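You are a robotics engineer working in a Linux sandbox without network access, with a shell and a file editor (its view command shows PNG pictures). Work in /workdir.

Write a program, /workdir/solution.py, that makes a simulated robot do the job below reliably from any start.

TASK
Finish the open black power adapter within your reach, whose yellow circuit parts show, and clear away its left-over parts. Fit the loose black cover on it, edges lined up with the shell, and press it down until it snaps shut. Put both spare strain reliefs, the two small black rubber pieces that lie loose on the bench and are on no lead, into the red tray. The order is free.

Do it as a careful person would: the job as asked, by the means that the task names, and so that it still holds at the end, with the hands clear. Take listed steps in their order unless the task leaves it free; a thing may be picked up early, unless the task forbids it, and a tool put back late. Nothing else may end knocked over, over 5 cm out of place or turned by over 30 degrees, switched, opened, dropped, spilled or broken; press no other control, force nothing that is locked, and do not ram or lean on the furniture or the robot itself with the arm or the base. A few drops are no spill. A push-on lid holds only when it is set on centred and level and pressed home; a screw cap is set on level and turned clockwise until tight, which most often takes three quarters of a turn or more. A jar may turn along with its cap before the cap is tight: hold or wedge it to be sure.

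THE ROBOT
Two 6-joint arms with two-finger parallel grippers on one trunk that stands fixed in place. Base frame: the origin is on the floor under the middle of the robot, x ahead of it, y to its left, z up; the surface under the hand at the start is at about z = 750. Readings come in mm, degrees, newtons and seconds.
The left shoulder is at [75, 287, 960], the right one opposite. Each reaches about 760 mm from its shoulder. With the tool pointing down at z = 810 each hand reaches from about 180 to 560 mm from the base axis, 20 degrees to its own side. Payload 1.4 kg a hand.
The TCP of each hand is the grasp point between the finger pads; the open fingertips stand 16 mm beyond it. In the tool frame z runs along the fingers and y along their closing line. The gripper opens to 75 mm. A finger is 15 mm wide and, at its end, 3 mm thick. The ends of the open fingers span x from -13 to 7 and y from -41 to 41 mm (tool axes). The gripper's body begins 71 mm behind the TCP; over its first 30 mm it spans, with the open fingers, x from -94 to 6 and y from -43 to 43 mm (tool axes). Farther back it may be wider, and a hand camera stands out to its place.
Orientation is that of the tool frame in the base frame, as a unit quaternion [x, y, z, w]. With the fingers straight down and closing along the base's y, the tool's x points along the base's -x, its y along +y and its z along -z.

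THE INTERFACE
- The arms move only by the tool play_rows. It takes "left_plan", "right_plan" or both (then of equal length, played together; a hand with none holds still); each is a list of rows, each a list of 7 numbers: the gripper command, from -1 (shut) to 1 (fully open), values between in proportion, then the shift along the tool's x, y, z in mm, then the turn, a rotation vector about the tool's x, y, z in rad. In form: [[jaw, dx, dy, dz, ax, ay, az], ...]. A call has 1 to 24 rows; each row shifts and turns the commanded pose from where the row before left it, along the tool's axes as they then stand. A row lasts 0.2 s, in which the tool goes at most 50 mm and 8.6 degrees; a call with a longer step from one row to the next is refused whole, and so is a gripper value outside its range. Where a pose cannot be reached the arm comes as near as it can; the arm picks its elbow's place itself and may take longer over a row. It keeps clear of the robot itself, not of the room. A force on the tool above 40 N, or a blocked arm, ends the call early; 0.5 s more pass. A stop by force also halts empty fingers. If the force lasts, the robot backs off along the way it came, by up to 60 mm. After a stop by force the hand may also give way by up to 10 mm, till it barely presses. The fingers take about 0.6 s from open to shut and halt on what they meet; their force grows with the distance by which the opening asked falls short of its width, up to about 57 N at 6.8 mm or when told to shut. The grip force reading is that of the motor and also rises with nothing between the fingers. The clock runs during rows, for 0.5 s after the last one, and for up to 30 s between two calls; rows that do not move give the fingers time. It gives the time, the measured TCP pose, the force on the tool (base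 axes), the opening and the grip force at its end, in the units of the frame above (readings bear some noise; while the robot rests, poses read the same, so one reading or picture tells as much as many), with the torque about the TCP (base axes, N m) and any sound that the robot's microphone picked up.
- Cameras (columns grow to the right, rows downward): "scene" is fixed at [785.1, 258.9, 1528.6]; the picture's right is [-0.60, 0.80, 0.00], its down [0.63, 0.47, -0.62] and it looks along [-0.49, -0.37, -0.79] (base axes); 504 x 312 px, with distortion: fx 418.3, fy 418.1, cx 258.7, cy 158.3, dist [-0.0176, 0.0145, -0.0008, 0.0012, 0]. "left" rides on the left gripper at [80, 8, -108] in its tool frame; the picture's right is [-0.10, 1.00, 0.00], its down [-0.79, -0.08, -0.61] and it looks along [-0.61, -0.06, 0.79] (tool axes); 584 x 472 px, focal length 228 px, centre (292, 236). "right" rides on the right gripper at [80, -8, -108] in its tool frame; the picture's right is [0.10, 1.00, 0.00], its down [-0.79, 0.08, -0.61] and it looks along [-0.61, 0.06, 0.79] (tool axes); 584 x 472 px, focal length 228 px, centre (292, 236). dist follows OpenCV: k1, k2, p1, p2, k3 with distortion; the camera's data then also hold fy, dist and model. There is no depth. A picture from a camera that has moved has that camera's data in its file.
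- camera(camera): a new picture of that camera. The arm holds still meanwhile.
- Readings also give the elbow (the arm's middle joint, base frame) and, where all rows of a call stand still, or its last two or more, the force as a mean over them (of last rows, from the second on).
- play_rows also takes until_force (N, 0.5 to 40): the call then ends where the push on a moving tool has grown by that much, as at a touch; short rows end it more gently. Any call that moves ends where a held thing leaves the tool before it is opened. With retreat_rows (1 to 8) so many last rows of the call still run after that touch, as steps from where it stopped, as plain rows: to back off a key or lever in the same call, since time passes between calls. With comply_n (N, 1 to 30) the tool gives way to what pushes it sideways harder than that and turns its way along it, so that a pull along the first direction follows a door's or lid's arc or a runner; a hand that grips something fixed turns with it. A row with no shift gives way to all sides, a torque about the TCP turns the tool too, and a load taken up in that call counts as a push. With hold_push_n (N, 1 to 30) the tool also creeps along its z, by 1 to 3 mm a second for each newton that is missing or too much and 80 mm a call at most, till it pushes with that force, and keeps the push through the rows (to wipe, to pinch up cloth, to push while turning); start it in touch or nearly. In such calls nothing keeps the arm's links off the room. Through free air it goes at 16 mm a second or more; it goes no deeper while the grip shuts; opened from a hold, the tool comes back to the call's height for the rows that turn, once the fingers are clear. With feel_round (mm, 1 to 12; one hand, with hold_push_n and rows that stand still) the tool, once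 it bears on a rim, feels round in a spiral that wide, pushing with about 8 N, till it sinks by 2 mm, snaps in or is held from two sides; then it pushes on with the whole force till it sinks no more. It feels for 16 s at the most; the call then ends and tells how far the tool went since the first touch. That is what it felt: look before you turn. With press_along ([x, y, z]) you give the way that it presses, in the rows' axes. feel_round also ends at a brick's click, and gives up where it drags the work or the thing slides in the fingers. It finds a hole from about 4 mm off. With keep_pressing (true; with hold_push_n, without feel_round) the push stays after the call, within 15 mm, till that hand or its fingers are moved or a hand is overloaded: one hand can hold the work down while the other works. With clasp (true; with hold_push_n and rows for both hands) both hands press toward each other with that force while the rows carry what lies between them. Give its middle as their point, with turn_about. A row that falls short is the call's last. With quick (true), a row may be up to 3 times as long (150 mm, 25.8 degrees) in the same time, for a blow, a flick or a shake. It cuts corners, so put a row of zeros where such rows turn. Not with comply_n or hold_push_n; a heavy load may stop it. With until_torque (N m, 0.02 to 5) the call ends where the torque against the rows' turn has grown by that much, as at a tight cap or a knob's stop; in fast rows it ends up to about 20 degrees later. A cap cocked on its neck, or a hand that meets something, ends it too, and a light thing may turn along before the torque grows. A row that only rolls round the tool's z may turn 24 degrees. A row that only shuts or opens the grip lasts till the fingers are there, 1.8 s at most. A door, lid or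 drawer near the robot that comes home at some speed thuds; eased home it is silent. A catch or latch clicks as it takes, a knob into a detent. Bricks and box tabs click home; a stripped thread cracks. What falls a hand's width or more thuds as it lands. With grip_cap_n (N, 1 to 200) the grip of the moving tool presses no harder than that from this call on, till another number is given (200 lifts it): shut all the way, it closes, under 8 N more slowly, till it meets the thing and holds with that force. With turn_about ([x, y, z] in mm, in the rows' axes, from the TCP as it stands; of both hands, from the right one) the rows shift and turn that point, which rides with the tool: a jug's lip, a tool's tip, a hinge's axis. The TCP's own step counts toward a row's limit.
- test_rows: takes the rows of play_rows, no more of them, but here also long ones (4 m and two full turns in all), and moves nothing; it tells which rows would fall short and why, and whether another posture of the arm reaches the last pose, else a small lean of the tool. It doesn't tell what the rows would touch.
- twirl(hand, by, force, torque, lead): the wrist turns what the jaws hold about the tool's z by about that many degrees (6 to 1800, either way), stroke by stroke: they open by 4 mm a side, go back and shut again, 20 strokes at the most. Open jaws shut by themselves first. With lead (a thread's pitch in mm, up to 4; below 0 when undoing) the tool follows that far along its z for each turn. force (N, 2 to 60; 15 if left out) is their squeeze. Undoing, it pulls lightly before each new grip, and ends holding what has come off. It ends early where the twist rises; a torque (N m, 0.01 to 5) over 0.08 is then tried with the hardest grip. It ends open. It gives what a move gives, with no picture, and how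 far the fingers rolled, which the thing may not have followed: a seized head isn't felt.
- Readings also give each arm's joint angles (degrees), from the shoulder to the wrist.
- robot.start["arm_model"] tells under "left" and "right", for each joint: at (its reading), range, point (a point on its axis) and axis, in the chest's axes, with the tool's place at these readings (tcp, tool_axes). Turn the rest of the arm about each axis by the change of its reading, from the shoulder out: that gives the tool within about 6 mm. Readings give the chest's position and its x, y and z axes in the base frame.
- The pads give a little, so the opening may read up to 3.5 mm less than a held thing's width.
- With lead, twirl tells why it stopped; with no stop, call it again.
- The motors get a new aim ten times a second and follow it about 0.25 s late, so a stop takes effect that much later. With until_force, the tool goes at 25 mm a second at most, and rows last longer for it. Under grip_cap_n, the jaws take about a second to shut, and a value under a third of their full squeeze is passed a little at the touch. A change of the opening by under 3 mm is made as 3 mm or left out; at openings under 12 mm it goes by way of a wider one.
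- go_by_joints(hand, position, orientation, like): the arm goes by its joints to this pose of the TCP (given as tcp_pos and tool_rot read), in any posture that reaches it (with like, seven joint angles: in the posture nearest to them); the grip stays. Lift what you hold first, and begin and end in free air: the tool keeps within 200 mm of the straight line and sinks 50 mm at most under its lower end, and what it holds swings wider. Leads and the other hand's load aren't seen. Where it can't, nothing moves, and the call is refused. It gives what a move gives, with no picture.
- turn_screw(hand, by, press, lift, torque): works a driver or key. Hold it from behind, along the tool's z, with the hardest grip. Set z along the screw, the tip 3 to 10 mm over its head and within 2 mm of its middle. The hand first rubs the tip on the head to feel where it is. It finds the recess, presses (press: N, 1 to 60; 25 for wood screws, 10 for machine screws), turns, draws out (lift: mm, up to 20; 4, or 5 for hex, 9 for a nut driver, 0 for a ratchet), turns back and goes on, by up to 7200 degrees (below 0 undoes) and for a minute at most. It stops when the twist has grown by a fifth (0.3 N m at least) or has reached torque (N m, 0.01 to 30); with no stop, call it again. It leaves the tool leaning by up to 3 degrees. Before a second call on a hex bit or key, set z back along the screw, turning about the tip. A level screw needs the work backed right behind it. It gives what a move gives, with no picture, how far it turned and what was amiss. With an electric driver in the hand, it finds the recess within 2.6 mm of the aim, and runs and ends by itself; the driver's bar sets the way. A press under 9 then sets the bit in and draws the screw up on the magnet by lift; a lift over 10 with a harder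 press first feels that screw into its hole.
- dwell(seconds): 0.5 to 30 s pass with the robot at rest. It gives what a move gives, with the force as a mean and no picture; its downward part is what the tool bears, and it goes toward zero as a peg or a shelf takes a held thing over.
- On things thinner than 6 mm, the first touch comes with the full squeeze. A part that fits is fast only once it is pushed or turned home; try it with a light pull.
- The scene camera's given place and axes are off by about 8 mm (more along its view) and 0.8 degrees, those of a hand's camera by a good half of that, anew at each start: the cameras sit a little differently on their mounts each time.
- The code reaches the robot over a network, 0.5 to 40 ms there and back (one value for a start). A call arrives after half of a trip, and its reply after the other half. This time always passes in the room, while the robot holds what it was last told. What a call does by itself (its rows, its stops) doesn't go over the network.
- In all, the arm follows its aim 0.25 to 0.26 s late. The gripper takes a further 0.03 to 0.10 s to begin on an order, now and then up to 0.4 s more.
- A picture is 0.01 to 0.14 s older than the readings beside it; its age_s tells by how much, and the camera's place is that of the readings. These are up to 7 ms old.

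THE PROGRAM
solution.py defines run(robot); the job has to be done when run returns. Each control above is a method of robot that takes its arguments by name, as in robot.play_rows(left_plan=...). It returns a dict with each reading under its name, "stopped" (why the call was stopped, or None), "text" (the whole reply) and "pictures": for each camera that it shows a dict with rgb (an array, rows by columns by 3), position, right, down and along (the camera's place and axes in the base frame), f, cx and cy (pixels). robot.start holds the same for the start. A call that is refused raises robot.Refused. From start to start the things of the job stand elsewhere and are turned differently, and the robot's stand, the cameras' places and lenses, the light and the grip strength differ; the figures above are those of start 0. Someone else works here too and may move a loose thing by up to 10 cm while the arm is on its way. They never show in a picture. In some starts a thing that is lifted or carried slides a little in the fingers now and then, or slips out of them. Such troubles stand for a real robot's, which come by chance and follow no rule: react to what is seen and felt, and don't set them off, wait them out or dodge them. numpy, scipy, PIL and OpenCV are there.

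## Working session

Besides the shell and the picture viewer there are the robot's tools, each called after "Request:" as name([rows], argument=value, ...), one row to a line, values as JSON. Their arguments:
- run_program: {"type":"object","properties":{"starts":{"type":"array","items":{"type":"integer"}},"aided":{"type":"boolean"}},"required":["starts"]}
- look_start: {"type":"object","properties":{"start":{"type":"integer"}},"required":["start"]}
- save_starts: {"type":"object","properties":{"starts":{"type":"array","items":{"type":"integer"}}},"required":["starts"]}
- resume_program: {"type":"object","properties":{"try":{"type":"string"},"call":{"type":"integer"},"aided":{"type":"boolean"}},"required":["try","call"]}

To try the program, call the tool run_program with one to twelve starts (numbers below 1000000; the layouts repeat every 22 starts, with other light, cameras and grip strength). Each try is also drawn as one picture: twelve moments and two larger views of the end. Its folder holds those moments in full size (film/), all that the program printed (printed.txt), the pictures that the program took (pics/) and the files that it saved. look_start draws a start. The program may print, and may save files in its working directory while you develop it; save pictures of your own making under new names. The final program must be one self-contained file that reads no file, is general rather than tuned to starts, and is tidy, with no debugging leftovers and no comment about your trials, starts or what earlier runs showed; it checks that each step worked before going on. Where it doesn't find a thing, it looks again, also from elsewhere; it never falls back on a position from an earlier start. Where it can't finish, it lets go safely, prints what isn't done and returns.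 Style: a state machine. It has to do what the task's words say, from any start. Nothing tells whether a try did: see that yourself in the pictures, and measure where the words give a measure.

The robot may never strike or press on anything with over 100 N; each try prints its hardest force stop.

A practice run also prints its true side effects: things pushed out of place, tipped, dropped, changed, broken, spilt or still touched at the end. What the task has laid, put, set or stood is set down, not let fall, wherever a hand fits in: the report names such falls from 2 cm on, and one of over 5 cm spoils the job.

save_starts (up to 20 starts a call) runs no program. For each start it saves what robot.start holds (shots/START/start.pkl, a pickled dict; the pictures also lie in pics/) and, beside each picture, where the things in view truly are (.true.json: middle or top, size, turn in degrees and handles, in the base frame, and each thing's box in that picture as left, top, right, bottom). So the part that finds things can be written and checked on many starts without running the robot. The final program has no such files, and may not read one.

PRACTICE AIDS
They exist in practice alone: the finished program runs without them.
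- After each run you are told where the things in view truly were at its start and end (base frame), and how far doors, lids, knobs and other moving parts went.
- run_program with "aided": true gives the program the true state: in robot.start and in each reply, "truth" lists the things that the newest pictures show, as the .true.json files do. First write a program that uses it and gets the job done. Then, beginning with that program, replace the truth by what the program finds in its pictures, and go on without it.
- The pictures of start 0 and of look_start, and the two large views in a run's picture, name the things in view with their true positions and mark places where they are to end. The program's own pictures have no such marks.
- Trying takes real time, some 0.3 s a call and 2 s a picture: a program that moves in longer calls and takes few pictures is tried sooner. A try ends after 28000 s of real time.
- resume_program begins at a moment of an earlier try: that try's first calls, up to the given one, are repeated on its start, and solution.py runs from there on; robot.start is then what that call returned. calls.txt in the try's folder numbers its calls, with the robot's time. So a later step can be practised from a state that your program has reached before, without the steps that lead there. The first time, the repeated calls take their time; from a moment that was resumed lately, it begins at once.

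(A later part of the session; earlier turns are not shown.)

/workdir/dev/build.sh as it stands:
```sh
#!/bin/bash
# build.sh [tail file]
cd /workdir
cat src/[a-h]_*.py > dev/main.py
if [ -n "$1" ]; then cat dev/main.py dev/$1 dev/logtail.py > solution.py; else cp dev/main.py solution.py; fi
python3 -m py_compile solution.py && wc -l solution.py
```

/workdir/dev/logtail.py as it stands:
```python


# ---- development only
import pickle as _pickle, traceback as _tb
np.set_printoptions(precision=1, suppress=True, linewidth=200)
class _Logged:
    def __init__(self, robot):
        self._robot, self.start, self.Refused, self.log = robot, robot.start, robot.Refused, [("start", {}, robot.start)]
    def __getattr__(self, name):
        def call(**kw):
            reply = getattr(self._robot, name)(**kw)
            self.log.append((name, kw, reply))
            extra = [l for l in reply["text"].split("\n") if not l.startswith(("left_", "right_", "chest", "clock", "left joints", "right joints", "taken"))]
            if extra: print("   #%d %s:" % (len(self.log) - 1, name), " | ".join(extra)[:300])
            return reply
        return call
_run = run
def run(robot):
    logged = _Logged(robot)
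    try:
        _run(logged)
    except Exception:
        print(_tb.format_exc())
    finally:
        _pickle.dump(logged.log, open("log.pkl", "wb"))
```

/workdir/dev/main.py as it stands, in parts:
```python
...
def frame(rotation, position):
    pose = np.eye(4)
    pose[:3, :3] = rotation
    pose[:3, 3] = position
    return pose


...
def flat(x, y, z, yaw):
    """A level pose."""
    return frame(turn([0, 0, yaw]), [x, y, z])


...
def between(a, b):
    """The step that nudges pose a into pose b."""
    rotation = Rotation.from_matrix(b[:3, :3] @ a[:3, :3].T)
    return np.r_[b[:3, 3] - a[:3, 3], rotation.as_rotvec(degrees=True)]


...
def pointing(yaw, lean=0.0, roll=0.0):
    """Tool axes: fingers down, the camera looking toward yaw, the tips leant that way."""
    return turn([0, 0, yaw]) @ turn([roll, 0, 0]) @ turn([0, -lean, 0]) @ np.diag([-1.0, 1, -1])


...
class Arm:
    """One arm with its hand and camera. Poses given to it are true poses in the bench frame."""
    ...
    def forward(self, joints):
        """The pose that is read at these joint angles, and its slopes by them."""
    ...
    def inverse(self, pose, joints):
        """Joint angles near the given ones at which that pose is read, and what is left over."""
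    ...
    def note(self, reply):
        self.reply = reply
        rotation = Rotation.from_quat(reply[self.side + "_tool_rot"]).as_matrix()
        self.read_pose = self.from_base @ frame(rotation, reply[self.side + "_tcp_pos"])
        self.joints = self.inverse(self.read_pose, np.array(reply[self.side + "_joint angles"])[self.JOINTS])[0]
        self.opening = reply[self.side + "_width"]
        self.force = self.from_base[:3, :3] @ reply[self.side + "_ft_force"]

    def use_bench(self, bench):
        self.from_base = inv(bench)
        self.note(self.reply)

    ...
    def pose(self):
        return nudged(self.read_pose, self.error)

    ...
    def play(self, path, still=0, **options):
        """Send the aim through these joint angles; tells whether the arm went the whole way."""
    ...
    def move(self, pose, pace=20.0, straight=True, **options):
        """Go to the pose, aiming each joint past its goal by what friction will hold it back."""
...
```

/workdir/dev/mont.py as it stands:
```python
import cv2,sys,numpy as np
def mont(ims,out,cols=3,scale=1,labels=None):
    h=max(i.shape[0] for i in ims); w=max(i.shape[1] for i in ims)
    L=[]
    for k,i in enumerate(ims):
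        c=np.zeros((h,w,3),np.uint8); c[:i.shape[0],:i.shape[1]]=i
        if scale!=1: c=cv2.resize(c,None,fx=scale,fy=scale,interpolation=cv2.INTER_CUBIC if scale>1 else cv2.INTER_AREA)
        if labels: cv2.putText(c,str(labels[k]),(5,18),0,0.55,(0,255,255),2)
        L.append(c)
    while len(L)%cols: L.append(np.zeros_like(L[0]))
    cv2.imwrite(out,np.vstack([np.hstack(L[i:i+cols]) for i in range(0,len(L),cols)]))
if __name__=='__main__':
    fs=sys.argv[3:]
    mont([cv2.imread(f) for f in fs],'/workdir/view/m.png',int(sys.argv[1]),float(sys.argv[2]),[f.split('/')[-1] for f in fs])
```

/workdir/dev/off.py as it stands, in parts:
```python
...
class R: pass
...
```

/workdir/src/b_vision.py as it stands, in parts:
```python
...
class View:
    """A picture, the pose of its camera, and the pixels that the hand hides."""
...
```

```bash
cd /workdir/dev && cat > an3.py <<'EOF'
from off import *
L=pickle.load(open(f'../runs/{sys.argv[1]}/log.pkl','rb')); r=R(); r.start=L[0][2]
side=sys.argv[2] if len(sys.argv)>2 else 'left'
a=Arm(r,side); a.use_bench(flat(0,0,0,-45)); cmd=a.read_pose.copy(); last=a.joints.copy(); lp=a.read_pose
f=lambda v,n=1:' '.join(('%%5.%df'%n)%x for x in v)
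print(L[1][2][side+'_tcp_pos'],L[1][2][side+'_tool_rot'],L[1][2][side+'_joint angles'],L[1][2]['text'])
for i,(n,k,rep) in enumerate(L):
    if n=='play_rows' and side+'_plan' in k:
        c0=cmd
        for row in k[side+'_plan']: cmd=cmd@frame(Rotation.from_rotvec(row[4:]).as_matrix(),row[1:4])
        a.note(rep); j=np.array(rep[side+'_joint angles'])[a.JOINTS]
        print('%2d'%i,len(k[side+'_plan']),'dc',f(between(c0,cmd)[[0,1,2,4]]),'|mv',f(between(lp,a.read_pose)[[0,1,2,4]]),'|j',f(j[1:4]),'|ik-j',f((a.joints-j)[1:4]),'|fk',f(between(a.forward(j)[0],a.read_pose)[:3])); lp=a.read_pose
    elif n=='camera':
        print('cam',f(between(lp,a.from_base@View(rep['pictures'][side]).pose@inv(a.nominal_mount)),2))
EOF
python3 an3.py 007_start0
```

```text
[370.4, 134.2, 934.0] [0.382, 0.924, 0.0, -0.003] [29.9, 28.0, 0.0, 80.0, 72.2, 90.0, -15.0] clock: 2.3
left_tcp_pos: [370.4, 134.2, 934.0]
left_tool_rot: [0.382, 0.924, 0.0, -0.003]
left_ft_force: [0.1, -1.2, 0.1]
left_wrist_torque: [0.07, 0.03, 0.1]
left_width: 75.0
left_gripper_force: 0.0
left_joint angles: [29.9, 28.0, 0.0, 80.0, 72.2, 90.0, -15.0]
left_elbow: [185.1, 228.1, 1192.8]
right_tcp_pos: [299.2, -151.5, 991.6]
right_tool_rot: [-0.001, 1.0, 0.001, 0.007]
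right_ft_force: [-0.3, -0.2, -1.1]
right_wrist_torque: [-0.03, 0.0, 0.0]
right_width: 75.0
right_gripper_force: 0.1
right_joint angles: [27.8, 9.7, 0.0, 91.2, 78.3, 90.2, 27.7]
right_elbow: [117.1, -269.8, 1220.0]
left joints allow a turn about the tool's z of: [100.0, -140.0]
chest position: [-0.1, -0.3, 959.8]
chest axes: [[1.0, 0.0, 0.0], [0.0, 1.0, 0.0], [0.0, 0.0, 1.0]]
 1 6 dc  36.4 120.3 -57.4   0.2 |mv  35.4 118.6 -57.8   0.3 |j  28.0  80.0  72.2 |ik-j   0.0  -0.0   0.1 |fk  -0.4  -0.2  -0.1
cam -0.67  0.41 -0.15  0.05  0.01 -0.07
 3 3 dc  58.6  58.1   0.2  -9.8 |mv  59.3  57.5   1.9 -10.1 |j  36.5  65.4  69.0 |ik-j   0.0  -0.1  -0.0 |fk   0.3   0.4   0.1
cam -0.92  0.16 -0.11  0.04  0.10 -0.04
 5 2 dc  71.0 -15.2 -33.3 -10.2 |mv  72.6 -11.0 -31.8 -10.0 |j  43.3  62.0  55.8 |ik-j  -0.0  -0.0  -0.0 |fk   0.1   0.5   0.3
cam -1.01  0.23 -0.31  0.04  0.12 -0.05
cam -0.86 -0.21 -0.19  0.02  0.11 -0.12
 8 5 dc  38.3  47.7 -68.6   4.0 |mv  40.2  43.1 -69.3   3.3 |j  70.6  26.2  67.7 |ik-j  -0.2   0.3  -0.2 |fk  -0.2   0.2  -0.1
 9 1 dc   1.8   1.4   8.2  -1.0 |mv  -0.0   1.1   2.9  -0.1 |j  70.5  25.8  68.0 |ik-j   0.2  -0.4   0.3 |fk  -0.1  -0.2   0.1
10 1 dc   0.7  -4.8   0.3  -0.1 |mv  -3.4  -3.1  -5.1   0.5 |j  68.5  30.9  65.5 |ik-j   0.1  -0.2   0.2 |fk  -0.1   0.0   0.2
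11 1 dc  -1.3   3.7  -8.6   0.7 |mv   4.7   4.3   8.3  -1.2 |j  69.3  27.5  66.8 |ik-j   0.1  -0.1   0.0 |fk   0.0   0.2  -0.0
12 1 dc  -3.0  -7.5  -6.1   1.2 |mv  -5.7  -5.4 -13.5   2.1 |j  70.8  27.5  67.8 |ik-j  -0.0  -0.0  -0.0 |fk   0.4   0.1   0.6
13 1 dc   5.0   7.8  14.4  -2.2 |mv   1.6   2.8   3.7  -0.9 |j  69.2  29.8  65.9 |ik-j  -0.1   0.3  -0.2 |fk   0.1  -0.0  -0.0
14 1 dc   0.4  -0.6  -1.4   0.2 |mv   5.2   2.7  15.9  -1.7 |j  69.2  26.4  67.5 |ik-j  -0.0   0.1   0.0 |fk  -0.2   0.2   0.2
cam -0.57  0.13 -0.05  0.08  0.05  0.11
16 2 dc   0.3   3.2 -24.2  -0.9 |mv  -4.9   1.8 -37.4   0.9 |j  68.1  37.0  59.1 |ik-j  -0.1   0.1  -0.0 |fk  -0.1   0.0   0.3
17 1 dc  -2.6  -3.9 -13.0   1.5 |mv   1.9  -1.1  -0.5  -0.3 |j  68.2  36.9  58.8 |ik-j  -0.3   0.5  -0.3 |fk  -0.4   0.5   0.1
18 1 dc  -1.1   4.3   1.7   0.0 |mv  -0.6   2.4  -0.1   0.2 |j  68.2  36.9  58.8 |ik-j   0.2  -0.4   0.3 |fk  -0.2   1.0  -0.0
19 1 dc   1.9  -3.7  10.9  -0.7 |mv  -2.5  -2.8  -1.5   0.5 |j  67.8  37.9  58.7 |ik-j  -0.1   0.3  -0.2 |fk  -0.4  -0.0  -0.4
cam -0.97  0.20 -0.17 -0.01  0.16 -0.05
21 4 dc  -0.2  -4.7 -30.0   0.2 |mv   1.5  -1.9 -21.1  -0.5 |j  68.1  42.2  53.8 |ik-j  -0.1   0.2  -0.1 |fk  -0.1   0.6  -0.1
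22 1 dc   4.9   1.9  16.8  -1.5 |mv   2.1   0.4   7.3  -0.4 |j  67.9  41.1  54.7 |ik-j   0.1  -0.3   0.2 |fk   0.3  -0.1   0.4
23 1 dc  -2.8   0.7  -3.8   0.5 |mv  -1.5   0.2  -3.3   0.0 |j  67.8  42.0  54.0 |ik-j  -0.3   0.5  -0.3 |fk  -0.2   0.1   0.3
24 1 dc  -1.4  -0.9  -9.1   1.0 |mv   3.3   0.5   5.4  -0.2 |j  68.0  40.3  55.0 |ik-j   0.2  -0.3   0.2 |fk   0.0   0.2  -0.3
25 1 dc  -2.6   2.1   3.0  -0.4 |mv  -7.1  -1.4  -9.5   1.2 |j  68.0  42.4  54.4 |ik-j   0.0  -0.0  -0.0 |fk   0.2   0.1   0.1
26 1 dc   9.0  -0.8   9.7  -1.7 |mv   7.7   0.2   8.5  -1.6 |j  67.6  41.4  54.0 |ik-j   0.2  -0.4   0.3 |fk  -0.1  -0.1  -0.1
27 1 dc  -6.2   3.5  -4.9   1.0 |mv  -2.3   2.8   0.7   0.1 |j  67.3  41.8  54.0 |ik-j  -0.0   0.1  -0.0 |fk  -0.4   0.5  -0.2
28 4 dc  -5.6  -6.8 -29.0   2.0 |mv  -4.0  -4.7 -21.2   0.9 |j  68.0  45.2  51.0 |ik-j  -0.0   0.0  -0.0 |fk  -0.1   0.6   0.0
29 1 dc   0.3   4.7   3.7  -0.1 |mv   1.3   2.5   1.3   0.3 |j  69.0  42.9  52.4 |ik-j   0.2  -0.5   0.4 |fk  -0.1   0.6   0.0
30 1 dc   5.3  -2.6  11.1  -1.5 |mv  -0.1  -1.8  -0.5  -0.2 |j  68.8  43.4  52.1 |ik-j  -0.1   0.2  -0.1 |fk  -0.1  -0.3  -0.0
31 1 dc   0.5   4.8   6.7  -0.4 |mv  -0.0   1.8   4.1  -0.0 |j  68.5  43.2  52.5 |ik-j   0.0  -0.2   0.1 |fk   0.1   0.3   0.6
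32 1 dc  -0.4  -1.6  -2.9  -0.1 |mv   1.1  -0.1   0.3  -0.4 |j  68.3  43.6  52.0 |ik-j  -0.0  -0.2   0.1 |fk   0.4  -0.0   0.7
33 1 dc  -5.9  -2.6 -17.0   1.8 |mv  -2.3  -0.6  -4.6   0.4 |j  68.4  44.2  51.6 |ik-j   0.0   0.0   0.1 |fk  -0.5   0.2  -0.2
34 1 dc   3.3  -2.8   4.6  -0.3 |mv   1.5  -1.9   1.9   0.1 |j  68.6  43.4  52.3 |ik-j   0.2  -0.3   0.2 |fk  -0.2   0.5  -0.1
cam -0.82  0.08 -0.23  0.00  0.01 -0.04
36 3 dc   0.0   0.0   0.0   0.0 |mv   1.0   0.0   2.4  -0.1 |j  68.9  42.4  53.0 |ik-j  -0.1   0.0   0.0 |fk   0.0  -0.1   0.6
cam -0.96  0.10 -0.13  0.05  0.11 -0.03
38 6 dc   2.6   1.0  58.8  -1.0 |mv  -1.2  -1.2  45.6   0.4 |j  67.6  34.5  62.5 |ik-j   0.3  -0.6   0.5 |fk  -0.2   0.3   0.3
cam -0.53  0.26  0.16  0.06 -0.08 -0.05
40 7 dc  -7.6 -94.8  -3.4   0.2 |mv  -7.3 -93.8  -4.1   0.1 |j  54.8  60.0  49.2 |ik-j  -0.1   0.1  -0.1 |fk  -0.1   0.2   0.1
41 1 dc   4.3   5.6   8.5  -1.3 |mv   1.9   3.0   5.5  -0.7 |j  54.2  59.9  49.0 |ik-j  -0.0   0.1   0.0 |fk  -0.4   0.0  -0.1
42 1 dc  -5.9  -7.3 -16.6   2.4 |mv   0.8  -2.1   0.0   0.1 |j  54.5  59.3  49.5 |ik-j  -0.0   0.1  -0.0 |fk  -0.3   0.8  -0.2
43 1 dc   1.1   4.3   8.1  -1.2 |mv  -0.1   2.0  -0.1  -0.1 |j  54.5  59.4  49.3 |ik-j  -0.1   0.2  -0.1 |fk  -0.4   0.3   0.1
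44 1 dc  -1.0  -4.0  -1.0   0.3 |mv  -0.5  -2.3  -0.8   0.2 |j  54.4  59.7  49.3 |ik-j   0.0  -0.1   0.0 |fk   0.1  -0.0  -0.1
45 1 dc  -1.5   3.9  -0.2   0.0 |mv  -1.5   2.2  -1.0   0.3 |j  54.4  59.9  49.3 |ik-j   0.1  -0.2   0.1 |fk  -0.1   0.4  -0.1
46 1 dc   1.0  -3.7   0.8  -0.2 |mv  -0.6  -2.4  -0.7   0.1 |j  54.4  60.1  49.3 |ik-j  -0.0   0.0  -0.0 |fk  -0.0  -0.0   0.1
cam -1.04  0.11 -0.20 -0.03  0.08 -0.10
48 2 dc   3.8  -0.8 -19.7   0.6 |mv   2.0  -0.6 -10.3  -0.4 |j  55.2  61.0  47.3 |ik-j  -0.1   0.1  -0.1 |fk  -0.2   0.4   0.0
49 1 dc  -0.7   1.2   2.0   0.5 |mv   0.5   0.1  -0.1   0.3 |j  55.6  60.2  47.9 |ik-j  -0.0   0.1  -0.0 |fk  -0.1  -0.2  -0.2
50 1 dc   3.4   0.8  14.4  -1.5 |mv  -0.8   0.3   1.0   0.1 |j  55.6  60.0  48.3 |ik-j  -0.1   0.3  -0.2 |fk  -0.3  -0.1   0.0
51 1 dc   0.8  -0.1   1.2  -0.2 |mv   1.1   0.0   2.1  -0.1 |j  55.6  59.6  48.5 |ik-j  -0.1   0.1   0.1 |fk  -0.5   0.6   0.3
cam -0.85  0.18 -0.20 -0.02  0.07  0.01
```

```bash
cd /workdir && cat > dev/x2.py <<'EOF'
def run(robot):
    left, right = Arm(robot, "left"), Arm(robot, "right")
    bench = flat(492, 0, 0, -45)
    arm = left; arm.use_bench(bench)
    arm.move(frame(pointing(0, 20), [-30, 40, 850]), 40, straight=False)
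    R = pointing(0, 20)
    def step(d, still=0, rot=(0, 0, 0)):
        robot.play_rows(left_plan=[[1, *map(float, R.T @ d), *map(float, np.radians(R.T @ rot))]] + [[1, 0, 0, 0, 0, 0, 0]] * still)
    for k in range(6): step([0, 0, 0])
    for k in range(3): step([0, 0, 0], 5)
    for s in (1, -1, 1):
        step([4 * s, 0, 0])
        for k in range(4): step([0, 0, 0])
    for s in (-1, 1, -1):
        step([4 * s, 0, 0], 6); step([0, 0, 0], 3)
    for s, n in ((1, 8), (-1, 16), (1, 8)):
        for k in range(n): step([s, 0, 0], 2)
    for s, n in ((1, 10), (-1, 20), (1, 10)):
        for k in range(n): step([0, 0, 2 * s], 2)
    for s, n in ((1, 5), (-1, 10), (1, 5)):
        for k in range(n): step([0, s, 0], 2)
EOF
dev/build.sh x2.py; cat > dev/an4.py <<'EOF'
from off import *
L=pickle.load(open(f'../runs/{sys.argv[1]}/log.pkl','rb')); r=R(); r.start=L[0][2]
side=sys.argv[2] if len(sys.argv)>2 else 'left'
a=Arm(r,side); a.use_bench(flat(0,0,0,-45)); cmd=a.read_pose.copy(); last=a.joints.copy(); lp=a.read_pose
f=lambda v,n=1:' '.join(('%%5.%df'%n)%x for x in v)
for i,(n,k,rep) in enumerate(L):
    if n=='play_rows' and side+'_plan' in k:
        c0=cmd
        for row in k[side+'_plan']: cmd=cmd@frame(Rotation.from_rotvec(row[4:]).as_matrix(),row[1:4])
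        a.note(rep); j=np.array(rep[side+'_joint angles'])[a.JOINTS]; q=a.inverse(cmd,a.joints)[0]
        if i==1: P0=a.read_pose
        print('%3d'%i,len(k[side+'_plan']),'dc',*np.round(between(c0,cmd)[:3]).astype(int),'|p',f(between(P0,a.read_pose)[[0,1,2,4]]),'|j',f(j[:4]),'|lag',f((q-j)[:4]))
EOF
```

```text
777 solution.py
```

Request:
run_program(starts=[0], aided=true)

```text
start 0: the program ran to its end; ended at 137 s after 123 calls; force stops 0; side effects: none; picture: runs/008_start0/film.png
truly, at the start (base frame, mm): closed power adapter middle [489.0, 14.0, 772.0], turned -133.0 degrees; spare strain relief middle [321.0, 74.0, 754.0], turned -130.0 degrees; red reject tray middle [573.0, -148.0, 775.0], turned -135.0 degrees; spare strain relief middle [376.0, -85.0, 760.0], turned 163.0 degrees; white rag middle [220.0, -131.0, 762.0], its own corners [[306.0, -111.0, 760.0], [252.0, -137.0, 753.0], [191.0, -226.0, 758.0], [138.0, -41.0, 742.0]], 49% lying open; strain relief middle [435.0, 41.0, 773.0], turned -133.0 degrees; output lead middle [420.0, 99.0, 756.0]; white rag middle [366.0, -364.0, 764.0], its own corners [[446.0, -328.0, 755.0], [387.0, -353.0, 751.0], [265.0, -423.0, 753.0], [365.0, -242.0, 751.0]], 40% lying open; coiled lead middle [471.0, 180.0, 755.0], turned 47.0 degrees; plug lead middle [496.0, 226.0, 752.0]; adapter cover middle [559.0, 78.0, 765.0], turned -135.0 degrees; barrel plug middle [547.0, 260.0, 755.0], turned -135.0 degrees
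truly, at the end (base frame, mm): closed power adapter middle [489.0, 14.0, 772.0], turned -133.0 degrees; spare strain relief middle [321.0, 74.0, 754.0], turned -130.0 degrees; red reject tray middle [573.0, -148.0, 775.0], turned -135.0 degrees; spare strain relief middle [376.0, -85.0, 760.0], turned 163.0 degrees; strain relief middle [435.0, 41.0, 773.0], turned -133.0 degrees; adapter cover middle [559.0, 78.0, 765.0], turned -135.0 degrees; output lead middle [420.0, 99.0, 756.0]; coiled lead middle [471.0, 180.0, 755.0], turned 47.0 degrees; plug lead middle [496.0, 226.0, 752.0]; barrel plug middle [547.0, 260.0, 755.0], turned -135.0 degrees; white rag middle [220.0, -131.0, 762.0], its own corners [[306.0, -111.0, 760.0], [252.0, -137.0, 753.0], [191.0, -226.0, 758.0], [138.0, -41.0, 742.0]], 49% lying open; white rag middle [366.0, -364.0, 764.0], its own corners [[446.0, -328.0, 755.0], [387.0, -353.0, 751.0], [265.0, -423.0, 753.0], [365.0, -242.0, 751.0]], 40% lying open; aluminium profile middle [707.0, -240.0, 770.0], turned -133.0 degrees
```

```bash
cd /workdir/dev && python3 an4.py 008_start0
```

```text
  1 9 dc 188 152 -145 |p   0.0   0.0   0.0   0.0 |j  29.2  48.9  64.8  47.1 |lag  -0.2   0.3   0.0  -0.5
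  2 1 dc 0 0 0 |p  -0.1   0.1   0.1   0.0 |j  29.2  48.9  64.8  47.1 |lag  -0.2   0.3   0.0  -0.5
  3 1 dc 0 0 0 |p   0.0   0.1   0.1   0.0 |j  29.2  48.9  64.8  47.1 |lag  -0.2   0.3   0.0  -0.5
  4 1 dc 0 0 0 |p   0.0   0.1   0.1   0.0 |j  29.2  48.9  64.8  47.1 |lag  -0.2   0.3   0.0  -0.5
  5 1 dc 0 0 0 |p   0.1   0.2   0.2   0.0 |j  29.2  48.9  64.8  47.1 |lag  -0.2   0.3   0.0  -0.5
  6 1 dc 0 0 0 |p   0.1   0.2   0.2   0.0 |j  29.2  48.9  64.8  47.1 |lag  -0.2   0.3   0.0  -0.5
  7 1 dc 0 0 0 |p   0.1   0.3   0.2   0.0 |j  29.2  48.9  64.8  47.1 |lag  -0.2   0.3   0.0  -0.5
  8 6 dc 0 0 0 |p   0.1   0.3   0.2   0.0 |j  29.2  48.9  64.8  47.1 |lag  -0.2   0.3   0.0  -0.5
  9 6 dc 0 0 0 |p   0.2   0.4   0.2   0.0 |j  29.2  49.0  64.7  47.1 |lag  -0.2   0.2   0.1  -0.5
 10 6 dc 0 0 0 |p   0.3   0.4   0.2   0.0 |j  29.2  49.0  64.7  47.1 |lag  -0.2   0.2   0.1  -0.5
 11 1 dc 4 0 0 |p   5.1   1.1   0.8  -0.4 |j  29.3  49.7  63.4  47.2 |lag  -0.2   0.5  -0.5   0.3
 12 1 dc 0 0 0 |p   5.1   1.1   0.9  -0.4 |j  29.3  49.7  63.4  47.2 |lag  -0.2   0.5  -0.5   0.3
 13 1 dc 0 0 0 |p   5.1   1.1   0.9  -0.4 |j  29.3  49.7  63.4  47.2 |lag  -0.2   0.5  -0.5   0.3
 14 1 dc 0 0 0 |p   5.1   1.1   0.9  -0.4 |j  29.3  49.7  63.4  47.2 |lag  -0.2   0.5  -0.5   0.3
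 15 1 dc 0 0 0 |p   5.2   1.2   0.9  -0.4 |j  29.3  49.7  63.4  47.2 |lag  -0.2   0.5  -0.5   0.3
 16 1 dc -4 0 0 |p   3.4   1.4  -1.7  -0.2 |j  29.2  49.6  64.0  46.9 |lag  -0.2  -0.4   0.8  -0.3
 17 1 dc 0 0 0 |p   3.3   1.4  -1.8  -0.1 |j  29.2  49.6  64.0  46.9 |lag  -0.2  -0.4   0.8  -0.3
 18 1 dc 0 0 0 |p   3.3   1.4  -1.8  -0.1 |j  29.2  49.6  64.0  46.9 |lag  -0.2  -0.4   0.8  -0.3
 19 1 dc 0 0 0 |p   3.3   1.4  -1.8  -0.1 |j  29.2  49.6  64.0  46.9 |lag  -0.2  -0.4   0.8  -0.3
 20 1 dc 0 0 0 |p   3.2   1.5  -1.9  -0.1 |j  29.2  49.6  64.0  46.9 |lag  -0.2  -0.4   0.8  -0.3
 21 1 dc 4 0 0 |p   6.2   1.7   0.9  -0.6 |j  29.2  50.0  62.8  47.4 |lag  -0.1   0.2   0.1   0.1
 22 1 dc 0 0 0 |p   6.3   1.6   1.0  -0.6 |j  29.2  50.0  62.8  47.4 |lag  -0.1   0.2   0.1   0.1
 23 1 dc 0 0 0 |p   6.4   1.7   1.0  -0.6 |j  29.2  50.0  62.8  47.4 |lag  -0.1   0.2   0.1   0.1
 24 1 dc 0 0 0 |p   6.4   1.7   1.0  -0.6 |j  29.2  50.0  62.8  47.4 |lag  -0.1   0.2   0.1   0.1
 25 1 dc 0 0 0 |p   6.4   1.7   1.0  -0.6 |j  29.2  50.0  62.8  47.4 |lag  -0.1   0.2   0.1   0.1
 26 7 dc -4 0 0 |p   2.5   1.3  -3.5   0.1 |j  29.2  49.9  63.8  47.1 |lag  -0.2  -0.7   1.0  -0.5
 27 4 dc 0 0 0 |p   2.5   1.3  -3.5   0.1 |j  29.2  49.9  63.9  47.1 |lag  -0.2  -0.7   0.9  -0.5
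 28 7 dc 4 0 0 |p   5.2   1.8   0.5  -0.2 |j  29.2  50.0  62.9  47.6 |lag  -0.1   0.2  -0.0  -0.1
 29 4 dc 0 0 0 |p   5.2   1.8   0.6  -0.4 |j  29.2  50.0  62.9  47.6 |lag  -0.1   0.2  -0.0  -0.1
 30 7 dc -4 0 0 |p   1.2   1.1  -4.8   0.3 |j  29.2  49.9  64.1  47.2 |lag  -0.2  -0.7   0.7  -0.6
 31 4 dc 0 0 0 |p   1.1   1.0  -4.8   0.3 |j  29.2  49.9  64.1  47.2 |lag  -0.2  -0.7   0.7  -0.6
 32 3 dc 1 0 0 |p   1.2   0.8  -4.8   0.3 |j  29.2  49.9  64.1  47.2 |lag  -0.2  -0.5   0.2  -0.4
 33 3 dc 1 0 0 |p   3.0   1.1  -3.0   0.0 |j  29.2  49.9  63.8  47.2 |lag  -0.2  -0.2   0.1  -0.2
 34 3 dc 1 0 0 |p   3.9   1.6  -1.1  -0.2 |j  29.2  49.9  63.3  47.4 |lag  -0.1   0.1   0.1  -0.1
 35 3 dc 1 0 0 |p   5.5   1.6  -0.1  -0.3 |j  29.2  50.0  63.0  47.4 |lag  -0.1   0.2  -0.1   0.1
 36 3 dc 1 0 0 |p   6.7   2.2   2.1  -0.6 |j  29.2  50.1  62.4  47.7 |lag  -0.1   0.4   0.0  -0.0
 37 3 dc 1 0 0 |p   8.3   2.5   2.3  -0.7 |j  29.2  50.4  61.8  48.0 |lag  -0.0   0.4   0.1  -0.1
 38 3 dc 1 0 0 |p   8.4   2.5   2.3  -0.7 |j  29.2  50.4  61.7  48.0 |lag  -0.0   0.7  -0.3   0.1
 39 3 dc 1 0 0 |p   9.4   2.1   2.1  -0.7 |j  29.3  50.7  61.2  48.2 |lag  -0.1   0.6  -0.3   0.2
 40 3 dc -1 0 0 |p   9.3   2.3   2.2  -0.7 |j  29.3  50.7  61.2  48.2 |lag  -0.1   0.4   0.2  -0.1
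 41 3 dc -1 0 0 |p   9.2   2.5   2.2  -0.7 |j  29.2  50.7  61.2  48.2 |lag  -0.0   0.1   0.7  -0.3
 42 3 dc -1 0 0 |p   6.2   2.1  -1.6  -0.1 |j  29.2  50.7  62.0  48.0 |lag  -0.1  -0.2   0.4  -0.3
 43 3 dc -1 0 0 |p   4.9   1.6  -3.3   0.2 |j  29.2  50.7  62.4  47.9 |lag  -0.1  -0.5   0.5  -0.4
 44 3 dc -1 0 0 |p   2.1   0.8  -7.3   0.8 |j  29.2  50.7  63.3  47.6 |lag  -0.1  -0.7   0.1  -0.3
 45 3 dc -1 0 0 |p   2.1   0.8  -7.3   0.8 |j  29.2  50.7  63.3  47.6 |lag  -0.2  -1.0   0.6  -0.6
 46 3 dc -1 0 0 |p   1.4   0.7  -7.6   0.8 |j  29.2  50.5  63.6  47.5 |lag  -0.2  -1.1   0.7  -0.7
 47 3 dc -1 0 0 |p   0.7   0.7  -8.1   0.9 |j  29.2  50.5  63.8  47.4 |lag  -0.2  -1.3   1.0  -0.8
 48 3 dc -1 0 0 |p  -0.6   0.8  -8.4   0.9 |j  29.1  50.1  64.4  47.1 |lag  -0.2  -1.2   0.9  -0.7
 49 3 dc -1 0 0 |p  -1.7   0.4  -9.0   0.9 |j  29.1  49.9  65.0  46.8 |lag  -0.2  -1.3   0.8  -0.6
 50 3 dc -1 0 0 |p  -2.7   0.4  -8.8   0.8 |j  29.1  49.7  65.3  46.7 |lag  -0.2  -1.3   0.9  -0.7
 51 3 dc -1 0 0 |p  -3.3   0.4  -8.4   0.8 |j  29.1  49.5  65.6  46.6 |lag  -0.3  -1.4   1.1  -0.8
 52 3 dc -1 0 0 |p  -5.1  -0.0  -7.8   0.8 |j  29.1  48.9  66.5  46.2 |lag  -0.3  -1.0   0.6  -0.6
 53 3 dc -1 0 0 |p  -5.1  -0.0  -7.8   0.8 |j  29.1  48.9  66.5  46.2 |lag  -0.3  -1.3   1.1  -0.8
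 54 3 dc -1 0 0 |p  -6.4  -0.3  -8.2   0.8 |j  29.1  48.5  67.3  45.8 |lag  -0.4  -1.1   0.7  -0.6
 55 3 dc -1 0 0 |p  -6.6   0.2  -8.6   0.9 |j  29.0  48.5  67.4  45.7 |lag  -0.3  -1.4   1.1  -0.7
 56 3 dc 1 0 0 |p  -6.7   0.1  -8.5   0.9 |j  29.0  48.5  67.4  45.7 |lag  -0.3  -1.1   0.6  -0.5
 57 3 dc 1 0 0 |p  -5.6   0.1  -7.7   0.6 |j  29.1  48.5  67.2  45.7 |lag  -0.3  -0.9   0.4  -0.3
 58 3 dc 1 0 0 |p  -5.5   0.1  -7.6   0.6 |j  29.1  48.5  67.2  45.7 |lag  -0.3  -0.6  -0.1  -0.1
 59 3 dc 1 0 0 |p  -3.5   0.6  -5.0   0.3 |j  29.1  48.5  66.6  45.9 |lag  -0.3  -0.4   0.1  -0.1
 60 3 dc 1 0 0 |p  -1.1   1.6  -1.1  -0.1 |j  29.0  48.5  65.8  46.3 |lag  -0.1  -0.1   0.4  -0.3
 61 3 dc 1 0 0 |p  -1.0   1.4  -1.0  -0.1 |j  29.1  48.5  65.7  46.4 |lag  -0.2   0.1   0.1  -0.2
 62 3 dc 1 0 0 |p   1.3   1.6   1.8  -0.6 |j  29.1  48.6  65.1  46.5 |lag  -0.2   0.3   0.2  -0.1
 63 3 dc 1 0 0 |p   2.0   1.1   2.0  -0.6 |j  29.2  48.7  64.8  46.7 |lag  -0.2   0.5   0.0  -0.1
 64 3 dc 0 0 2 |p   1.5   1.1   2.6  -0.3 |j  29.2  48.7  64.6  47.0 |lag  -0.2   0.4  -0.1  -0.0
 65 3 dc 0 0 2 |p   0.7   0.7   2.7  -0.1 |j  29.2  48.7  64.6  47.3 |lag  -0.2   0.3  -0.3   0.1
 66 3 dc 0 0 2 |p   1.1   0.8   4.3  -0.2 |j  29.2  48.7  64.2  47.6 |lag  -0.2   0.2  -0.2   0.2
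 67 3 dc 0 0 2 |p   1.2   0.9   5.3  -0.2 |j  29.2  48.7  64.0  47.8 |lag  -0.2   0.1  -0.3   0.4
 68 3 dc 0 0 2 |p   1.4   1.6   8.3  -0.2 |j  29.1  48.7  63.3  48.5 |lag  -0.1   0.0   0.0   0.1
 69 3 dc 0 0 2 |p   0.8   1.1   8.6  -0.0 |j  29.1  48.7  63.3  48.7 |lag  -0.1  -0.1  -0.3   0.2
 70 3 dc 0 0 2 |p   0.1   0.6   8.5   0.1 |j  29.2  48.7  63.3  49.0 |lag  -0.2  -0.2  -0.6   0.3
 71 3 dc 0 0 2 |p   0.7   1.4  11.0   0.0 |j  29.1  48.7  62.7  49.4 |lag  -0.1  -0.2  -0.3   0.3
 72 3 dc 0 0 2 |p   0.6   1.6  12.6   0.1 |j  29.1  48.7  62.3  49.9 |lag  -0.1  -0.3  -0.2   0.2
 73 3 dc 0 0 2 |p   0.1   1.2  14.0   0.2 |j  29.1  48.7  62.0  50.3 |lag  -0.1  -0.4  -0.3   0.2
 74 3 dc 0 0 -2 |p   0.1   1.3  14.1   0.1 |j  29.1  48.7  62.0  50.3 |lag  -0.1  -0.3   0.1  -0.2
 75 3 dc 0 0 -2 |p   0.1   1.1  13.9   0.1 |j  29.1  48.7  62.0  50.3 |lag  -0.1  -0.2   0.4  -0.6
 76 3 dc 0 0 -2 |p   1.7   1.6  14.1  -0.1 |j  29.1  48.7  62.1  49.9 |lag  -0.1  -0.2   0.6  -0.6
 77 3 dc 0 0 -2 |p   2.0   1.6  13.2  -0.1 |j  29.1  48.7  62.3  49.7 |lag  -0.1  -0.1   0.7  -0.8
 78 3 dc 0 0 -2 |p   2.8   1.6  13.0  -0.4 |j  29.1  48.7  62.3  49.4 |lag  -0.1   0.0   1.0  -0.8
 79 3 dc 0 0 -2 |p   3.5   1.8  12.9  -0.6 |j  29.2  48.7  62.3  49.2 |lag  -0.2   0.1   1.4  -1.0
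 80 3 dc 0 0 -2 |p   3.7   1.8  11.2  -0.7 |j  29.2  48.7  62.7  48.7 |lag  -0.2   0.2   1.3  -0.9
 81 3 dc 0 0 -2 |p   3.5   1.8   9.3  -0.7 |j  29.1  48.7  63.1  48.3 |lag  -0.1   0.3   1.1  -0.9
 82 3 dc 0 0 -2 |p   3.6   1.6   7.8  -0.7 |j  29.2  48.8  63.5  47.8 |lag  -0.2   0.3   1.0  -0.8
 83 3 dc 0 0 -2 |p   2.7   1.8   5.3  -0.7 |j  29.1  48.8  64.0  47.4 |lag  -0.1   0.4   0.8  -0.8
 84 3 dc 0 0 -2 |p   3.3   2.2   4.2  -0.8 |j  29.1  48.8  64.3  46.9 |lag  -0.1   0.5   0.8  -0.7
 85 3 dc 0 0 -2 |p   3.3   2.1   2.6  -0.7 |j  29.1  49.0  64.3  46.8 |lag  -0.1   0.4   1.1  -0.9
 86 3 dc 0 0 -2 |p   2.9   2.2   0.1  -0.7 |j  29.1  49.0  64.8  46.3 |lag  -0.1   0.5   0.8  -0.8
 87 3 dc 0 0 -2 |p   3.3   2.3  -2.1  -0.7 |j  29.1  49.2  64.9  46.0 |lag  -0.1   0.4   1.0  -0.9
 88 3 dc 0 0 -2 |p   3.1   2.4  -4.9  -0.7 |j  29.1  49.3  65.5  45.3 |lag  -0.1   0.4   0.7  -0.6
 89 3 dc 0 0 -2 |p   2.0   1.1  -8.0  -0.4 |j  29.1  49.3  66.2  44.8 |lag  -0.1   0.5   0.2  -0.4
 90 3 dc 0 0 -2 |p   2.6   1.5  -9.1  -0.7 |j  29.1  49.4  66.2  44.6 |lag  -0.1   0.5   0.5  -0.6
 91 3 dc 0 0 -2 |p   3.6   1.8  -9.6  -0.8 |j  29.1  49.4  66.3  44.2 |lag  -0.1   0.7   0.6  -0.6
 92 3 dc 0 0 -2 |p   3.3   1.3 -12.6  -0.7 |j  29.2  49.6  66.6  43.8 |lag  -0.2   0.6   0.5  -0.5
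 93 3 dc 0 0 -2 |p   3.1   1.7 -14.5  -0.7 |j  29.2  49.9  66.6  43.7 |lag  -0.2   0.4   0.8  -0.8
 94 3 dc 0 0 2 |p   3.0   1.8 -14.5  -0.7 |j  29.1  49.9  66.6  43.7 |lag  -0.1   0.3   0.5  -0.4
 95 3 dc 0 0 2 |p   3.0   1.9 -14.4  -0.7 |j  29.1  49.9  66.6  43.7 |lag  -0.1   0.2   0.3  -0.1
 96 3 dc 0 0 2 |p   2.8   2.1 -14.3  -0.7 |j  29.1  49.8  66.6  43.7 |lag  -0.1   0.1   0.1   0.3
 97 3 dc 0 0 2 |p   2.2   1.9 -14.0  -0.4 |j  29.0  49.8  66.6  43.9 |lag  -0.0   0.0  -0.2   0.5
 98 3 dc 0 0 2 |p   2.2   1.3 -14.1  -0.4 |j  29.1  49.8  66.6  44.0 |lag  -0.1  -0.1  -0.4   0.7
 99 3 dc 0 0 2 |p   1.4   1.0 -14.1  -0.3 |j  29.1  49.8  66.6  44.2 |lag  -0.1  -0.2  -0.7   0.9
100 3 dc 0 0 2 |p   0.5   0.8 -12.4   0.0 |j  29.1  49.8  66.1  45.0 |lag  -0.1  -0.3  -0.5   0.5
101 3 dc 0 0 2 |p  -0.4   0.6 -12.4   0.3 |j  29.1  49.8  66.1  45.2 |lag  -0.1  -0.4  -0.7   0.7
102 3 dc 0 0 2 |p  -0.6   0.4 -11.6   0.4 |j  29.1  49.8  65.9  45.5 |lag  -0.1  -0.5  -0.8   0.7
103 3 dc 0 0 2 |p  -1.1   0.8 -10.3   0.5 |j  29.0  49.8  65.7  45.9 |lag  -0.0  -0.6  -0.9   0.7
104 3 dc 0 1 0 |p   0.1   1.5  -8.0   0.3 |j  29.0  49.8  65.1  46.3 |lag  -0.1  -0.6  -0.4   0.4
105 3 dc 0 1 0 |p  -0.1   2.0  -7.9   0.4 |j  28.9  49.8  65.1  46.4 |lag  -0.1  -0.5  -0.6   0.4
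106 3 dc 0 1 0 |p   0.6   2.7  -6.5   0.1 |j  28.9  49.8  64.8  46.5 |lag  -0.3  -0.4  -0.4   0.3
107 3 dc 0 1 0 |p   1.0   3.4  -5.7   0.0 |j  28.8  49.8  64.6  46.5 |lag  -0.3  -0.3  -0.4   0.4
108 3 dc 0 1 0 |p   0.9   3.7  -5.7   0.0 |j  28.8  49.8  64.6  46.5 |lag  -0.4  -0.2  -0.5   0.5
109 3 dc 0 -1 0 |p   1.0   3.7  -5.6   0.0 |j  28.8  49.8  64.6  46.5 |lag  -0.3  -0.3  -0.4   0.4
110 3 dc 0 -1 0 |p   1.1   3.5  -5.6   0.0 |j  28.8  49.8  64.6  46.5 |lag  -0.2  -0.4  -0.2   0.3
111 3 dc 0 -1 0 |p   0.4   2.8  -6.5   0.1 |j  28.9  49.7  64.8  46.5 |lag  -0.1  -0.4  -0.3   0.3
112 3 dc 0 -1 0 |p   0.4   2.8  -6.5   0.1 |j  28.9  49.7  64.8  46.5 |lag  -0.0  -0.5  -0.1   0.2
113 3 dc 0 -1 0 |p   0.7   2.0  -6.4   0.1 |j  29.0  49.7  64.8  46.5 |lag  -0.0  -0.5   0.0   0.1
114 3 dc 0 -1 0 |p   0.7   1.8  -6.3   0.1 |j  29.0  49.7  64.8  46.5 |lag   0.1  -0.6   0.2   0.0
115 3 dc 0 -1 0 |p  -1.1   0.3  -8.2   0.5 |j  29.1  49.6  65.4  46.3 |lag   0.1  -0.6  -0.3   0.2
116 3 dc 0 -1 0 |p  -1.1  -0.2  -8.3   0.4 |j  29.1  49.6  65.4  46.3 |lag   0.2  -0.7  -0.2   0.1
117 3 dc 0 -1 0 |p  -0.5  -1.8  -8.2   0.4 |j  29.3  49.6  65.4  46.3 |lag   0.1  -0.7  -0.0   0.0
118 3 dc 0 -1 0 |p  -0.3  -2.4  -8.0   0.4 |j  29.4  49.6  65.4  46.3 |lag   0.1  -0.8   0.1  -0.0
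119 3 dc 0 1 0 |p  -0.4  -2.3  -8.0   0.4 |j  29.4  49.6  65.4  46.3 |lag   0.0  -0.7  -0.0   0.0
120 3 dc 0 1 0 |p  -0.5  -1.3  -8.2   0.5 |j  29.3  49.6  65.4  46.3 |lag   0.0  -0.7  -0.2   0.1
121 3 dc 0 1 0 |p  -0.6  -0.8  -8.2   0.5 |j  29.2  49.6  65.4  46.3 |lag   0.0  -0.6  -0.3   0.2
122 3 dc 0 1 0 |p  -0.6  -0.8  -8.1   0.5 |j  29.2  49.6  65.4  46.3 |lag  -0.1  -0.5  -0.4   0.2
123 3 dc 0 1 0 |p  -0.1   0.5  -6.3   0.2 |j  29.1  49.6  65.0  46.5 |lag  -0.1  -0.4  -0.2   0.1
```

```bash
cd /workdir && cat > dev/x2.py <<'EOF'
def run(robot):
    arm = Arm(robot, "left"); arm.use_bench(flat(492, 0, 0, -45))
    arm.move(frame(pointing(0, 20), [-30, 40, 870]), 40, straight=False)
    R = pointing(0, 20)
    def J(r): return np.array(r['left_joint angles'])[arm.JOINTS]
    def step(d, n=1, still=0, **kw):
        return robot.play_rows(left_plan=[[1, *map(float, R.T @ d / n), 0, 0, 0]] * n + [[1, 0, 0, 0, 0, 0, 0]] * still, **kw)
    for name, kw in (('1row', {}), ('4rows', dict(n=4)), ('still', dict(still=3))):
        step([-24, 0, 0], 2); step([12, 0, 0], 2)
        Q = np.array([J(step([1, 0, 0], **kw)) for k in range(12)])
        res = Q - np.array([np.polyval(np.polyfit(range(12), q, 1), range(12)) for q in Q.T]).T
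        print(name, np.round(res.std(0), 2).tolist(), np.diff(Q[:, 2]))
    step([-24, 0, 0], 2); r = step([12, 0, 0], 2)
    Q = []; p = np.array(r['left_tcp_pos']); q = r['left_tool_rot']
    for k in range(20):
        r = robot.go_by_joints(hand='left', position=list(map(float, p + np.array([.707, -.707, 0]) * k)), orientation=q, like=r['left_joint angles']); Q.append(J(r))
    Q = np.array(Q); print('gbj', np.diff(Q[:, 2]), np.diff(Q[:, 1]), r['clock'])
    arm.note(r); arm.aim = arm.joints.copy(); base = arm.aim.copy(); lags = []
    for s in (1, -1, 1, -1, 1, -1):
        arm.play([base + s * np.array([1, 2, 2, 2, 2, 2.]) * f for f in (.3, .7, 1)]); lags.append(arm.aim - J(arm.reply))
    lags = np.array(lags); print('half', np.round((lags[::2].mean(0) - lags[1::2].mean(0)) / 2, 2).tolist(), 'centre', np.round(lags.mean(0), 2).tolist())
EOF
sed -i 's/"left joints", "right joints", "taken"/"left joints", "right joints", "taken", "went by"/' dev/logtail.py; dev/build.sh x2.py
```

```text
777 solution.py
```

Request:
run_program(starts=[1,2], aided=true)

```text
start 1: the program ran to its end; ended at 71 s after 71 calls; force stops 0; side effects: none; picture: runs/009_start1/film.png
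truly, at the start (base frame, mm): closed power adapter middle [524.0, -22.0, 772.0], turned -133.0 degrees; spare strain relief middle [417.0, -7.0, 754.0], turned -98.0 degrees; red reject tray middle [634.0, -153.0, 775.0], turned 42.0 degrees; spare strain relief middle [453.0, -84.0, 760.0], turned 22.0 degrees; white rag middle [256.0, -166.0, 762.0], its own corners [[341.0, -146.0, 760.0], [287.0, -172.0, 753.0], [226.0, -262.0, 758.0], [174.0, -76.0, 742.0]], 49% lying open; output lead middle [455.0, 64.0, 756.0]; strain relief middle [471.0, 6.0, 773.0], turned -133.0 degrees; coiled lead middle [506.0, 144.0, 755.0], turned 47.0 degrees; plug lead middle [531.0, 190.0, 752.0]; white rag middle [401.0, -399.0, 764.0], its own corners [[482.0, -363.0, 755.0], [422.0, -388.0, 751.0], [301.0, -458.0, 753.0], [400.0, -277.0, 751.0]], 40% lying open; adapter cover middle [594.0, 43.0, 765.0], turned -135.0 degrees; barrel plug middle [583.0, 224.0, 755.0], turned -135.0 degrees
truly, at the end (base frame, mm): closed power adapter middle [524.0, -22.0, 772.0], turned -133.0 degrees; spare strain relief middle [417.0, -7.0, 754.0], turned -98.0 degrees; red reject tray middle [634.0, -153.0, 775.0], turned 42.0 degrees; spare strain relief middle [453.0, -84.0, 760.0], turned 22.0 degrees; strain relief middle [471.0, 6.0, 773.0], turned -133.0 degrees; adapter cover middle [594.0, 43.0, 765.0], turned -135.0 degrees; output lead middle [455.0, 64.0, 756.0]; coiled lead middle [506.0, 144.0, 755.0], turned 47.0 degrees; plug lead middle [531.0, 190.0, 752.0]; white rag middle [256.0, -166.0, 762.0], its own corners [[341.0, -146.0, 760.0], [287.0, -172.0, 753.0], [226.0, -262.0, 758.0], [174.0, -76.0, 742.0]], 49% lying open; barrel plug middle [583.0, 224.0,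 755.0], turned -135.0 degrees; white rag middle [401.0, -399.0, 764.0], its own corners [[482.0, -363.0, 755.0], [422.0, -388.0, 751.0], [301.0, -458.0, 753.0], [400.0, -277.0, 751.0]], 40% lying open; aluminium profile middle [743.0, -276.0, 770.0], turned -133.0 degrees
1row [0.04, 0.07, 0.14, 0.09, 0.04, 0.03] [-0.5 -0.6 -0.3 -0.3 -0.8 -0.1 -0.8  0.  -0.7 -0.5 -0.5]
4rows [0.03, 0.12, 0.2, 0.1, 0.0, 0.03] [-0.5 -0.2 -0.6  0.  -0.3 -0.6 -0.8 -0.3 -0.3  0.  -0.4]
still [0.03, 0.07, 0.21, 0.14, 0.0, 0.03] [-0.6 -0.4 -0.6 -0.6 -0.2 -0.1 -0.5 -0.2 -0.8 -0.3 -0.9]
gbj [ 0.1 -0.1 -0.6 -0.2 -0.4 -0.7 -0.5 -0.4 -0.1 -0.5 -0.6 -0.5 -0.5 -0.7  0.  -0.8 -0.6 -0.4 -0.4] [0.  0.  0.  0.1 0.2 0.3 0.3 0.3 0.  0.3 0.4 0.2 0.3 0.4 0.  0.5 0.3 0.2 0.2] 64.6
half [0.18, 1.12, -0.07, 0.38, 0.35, 0.28] centre [-0.25, -0.72, 0.36, -0.28, -0.07, -0.41]

start 2: the program ran to its end; ended at 71 s after 71 calls; force stops 0; side effects: none; picture: runs/009_start2/film.png
truly, at the start (base frame, mm): closed power adapter middle [489.0, 14.0, 772.0], turned -133.0 degrees; spare strain relief middle [350.0, 16.0, 754.0], turned -160.0 degrees; red reject tray middle [666.0, -82.0, 775.0], turned -133.0 degrees; spare strain relief middle [465.0, -124.0, 760.0], turned -41.0 degrees; white rag middle [220.0, -131.0, 762.0], its own corners [[306.0, -111.0, 760.0], [252.0, -137.0, 753.0], [191.0, -226.0, 758.0], [138.0, -41.0, 742.0]], 49% lying open; strain relief middle [435.0, 41.0, 773.0], turned -133.0 degrees; output lead middle [420.0, 99.0, 756.0]; coiled lead middle [471.0, 180.0, 755.0], turned 47.0 degrees; plug lead middle [496.0, 226.0, 752.0]; adapter cover middle [559.0, 78.0, 765.0], turned -135.0 degrees; white rag middle [366.0, -364.0, 764.0], its own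 corners [[446.0, -328.0, 755.0], [387.0, -353.0, 751.0], [265.0, -423.0, 753.0], [365.0, -242.0, 751.0]], 40% lying open; barrel plug middle [547.0, 260.0, 755.0], turned -135.0 degrees
truly, at the end (base frame, mm): closed power adapter middle [489.0, 14.0, 772.0], turned -133.0 degrees; spare strain relief middle [350.0, 16.0, 754.0], turned -160.0 degrees; red reject tray middle [666.0, -82.0, 775.0], turned -133.0 degrees; spare strain relief middle [465.0, -124.0, 760.0], turned -41.0 degrees; adapter cover middle [559.0, 78.0, 765.0], turned -135.0 degrees; strain relief middle [435.0, 41.0, 773.0], turned -133.0 degrees; output lead middle [420.0, 99.0, 756.0]; coiled lead middle [471.0, 180.0, 755.0], turned 47.0 degrees; plug lead middle [496.0, 226.0, 752.0]; white rag middle [220.0, -131.0, 762.0], its own corners [[306.0, -111.0, 760.0], [252.0, -137.0, 753.0], [191.0, -226.0, 758.0], [138.0, -41.0, 742.0]], 49% lying open; barrel plug middle [547.0, 260.0, 755.0], turned -135.0 degrees; aluminium profile middle [707.0, -240.0, 770.0], turned -133.0 degrees; white rag middle [366.0, -364.0, 764.0], its own corners [[446.0, -328.0, 755.0], [387.0, -353.0, 751.0], [265.0, -423.0, 753.0], [365.0, -242.0, 751.0]], 40% lying open; yellow earth lead middle [959.0, -38.0, 880.0]
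1row [0.03, 0.11, 0.17, 0.09, 0.0, 0.04] [-0.6 -0.6  0.  -0.8  0.  -0.6 -0.5 -0.7 -0.1 -0.6 -0.7]
4rows [0.03, 0.11, 0.13, 0.06, 0.0, 0.03] [-0.5 -0.5 -0.2 -0.1 -0.6 -0.6 -0.2 -0.5 -0.6 -0.2 -0.4]
still [0.03, 0.1, 0.17, 0.08, 0.0, 0.03] [-0.1 -0.8  0.  -0.8 -0.6 -0.2 -0.6  0.  -0.7 -0.5 -0.6]
gbj [-0.3 -0.2 -0.4 -0.6 -0.5 -0.4 -0.2 -0.6 -0.6 -0.4 -0.3 -0.6 -0.5 -0.8 -0.2 -0.5 -0.7  0.  -0.6] [0.  0.  0.1 0.3 0.3 0.3 0.1 0.3 0.4 0.2 0.2 0.3 0.3 0.4 0.1 0.3 0.4 0.  0.4] 64.2
half [0.17, 0.85, 0.22, 0.28, 0.32, 0.28] centre [-0.25, -0.64, 0.33, -0.09, -0.14, -0.47]
```

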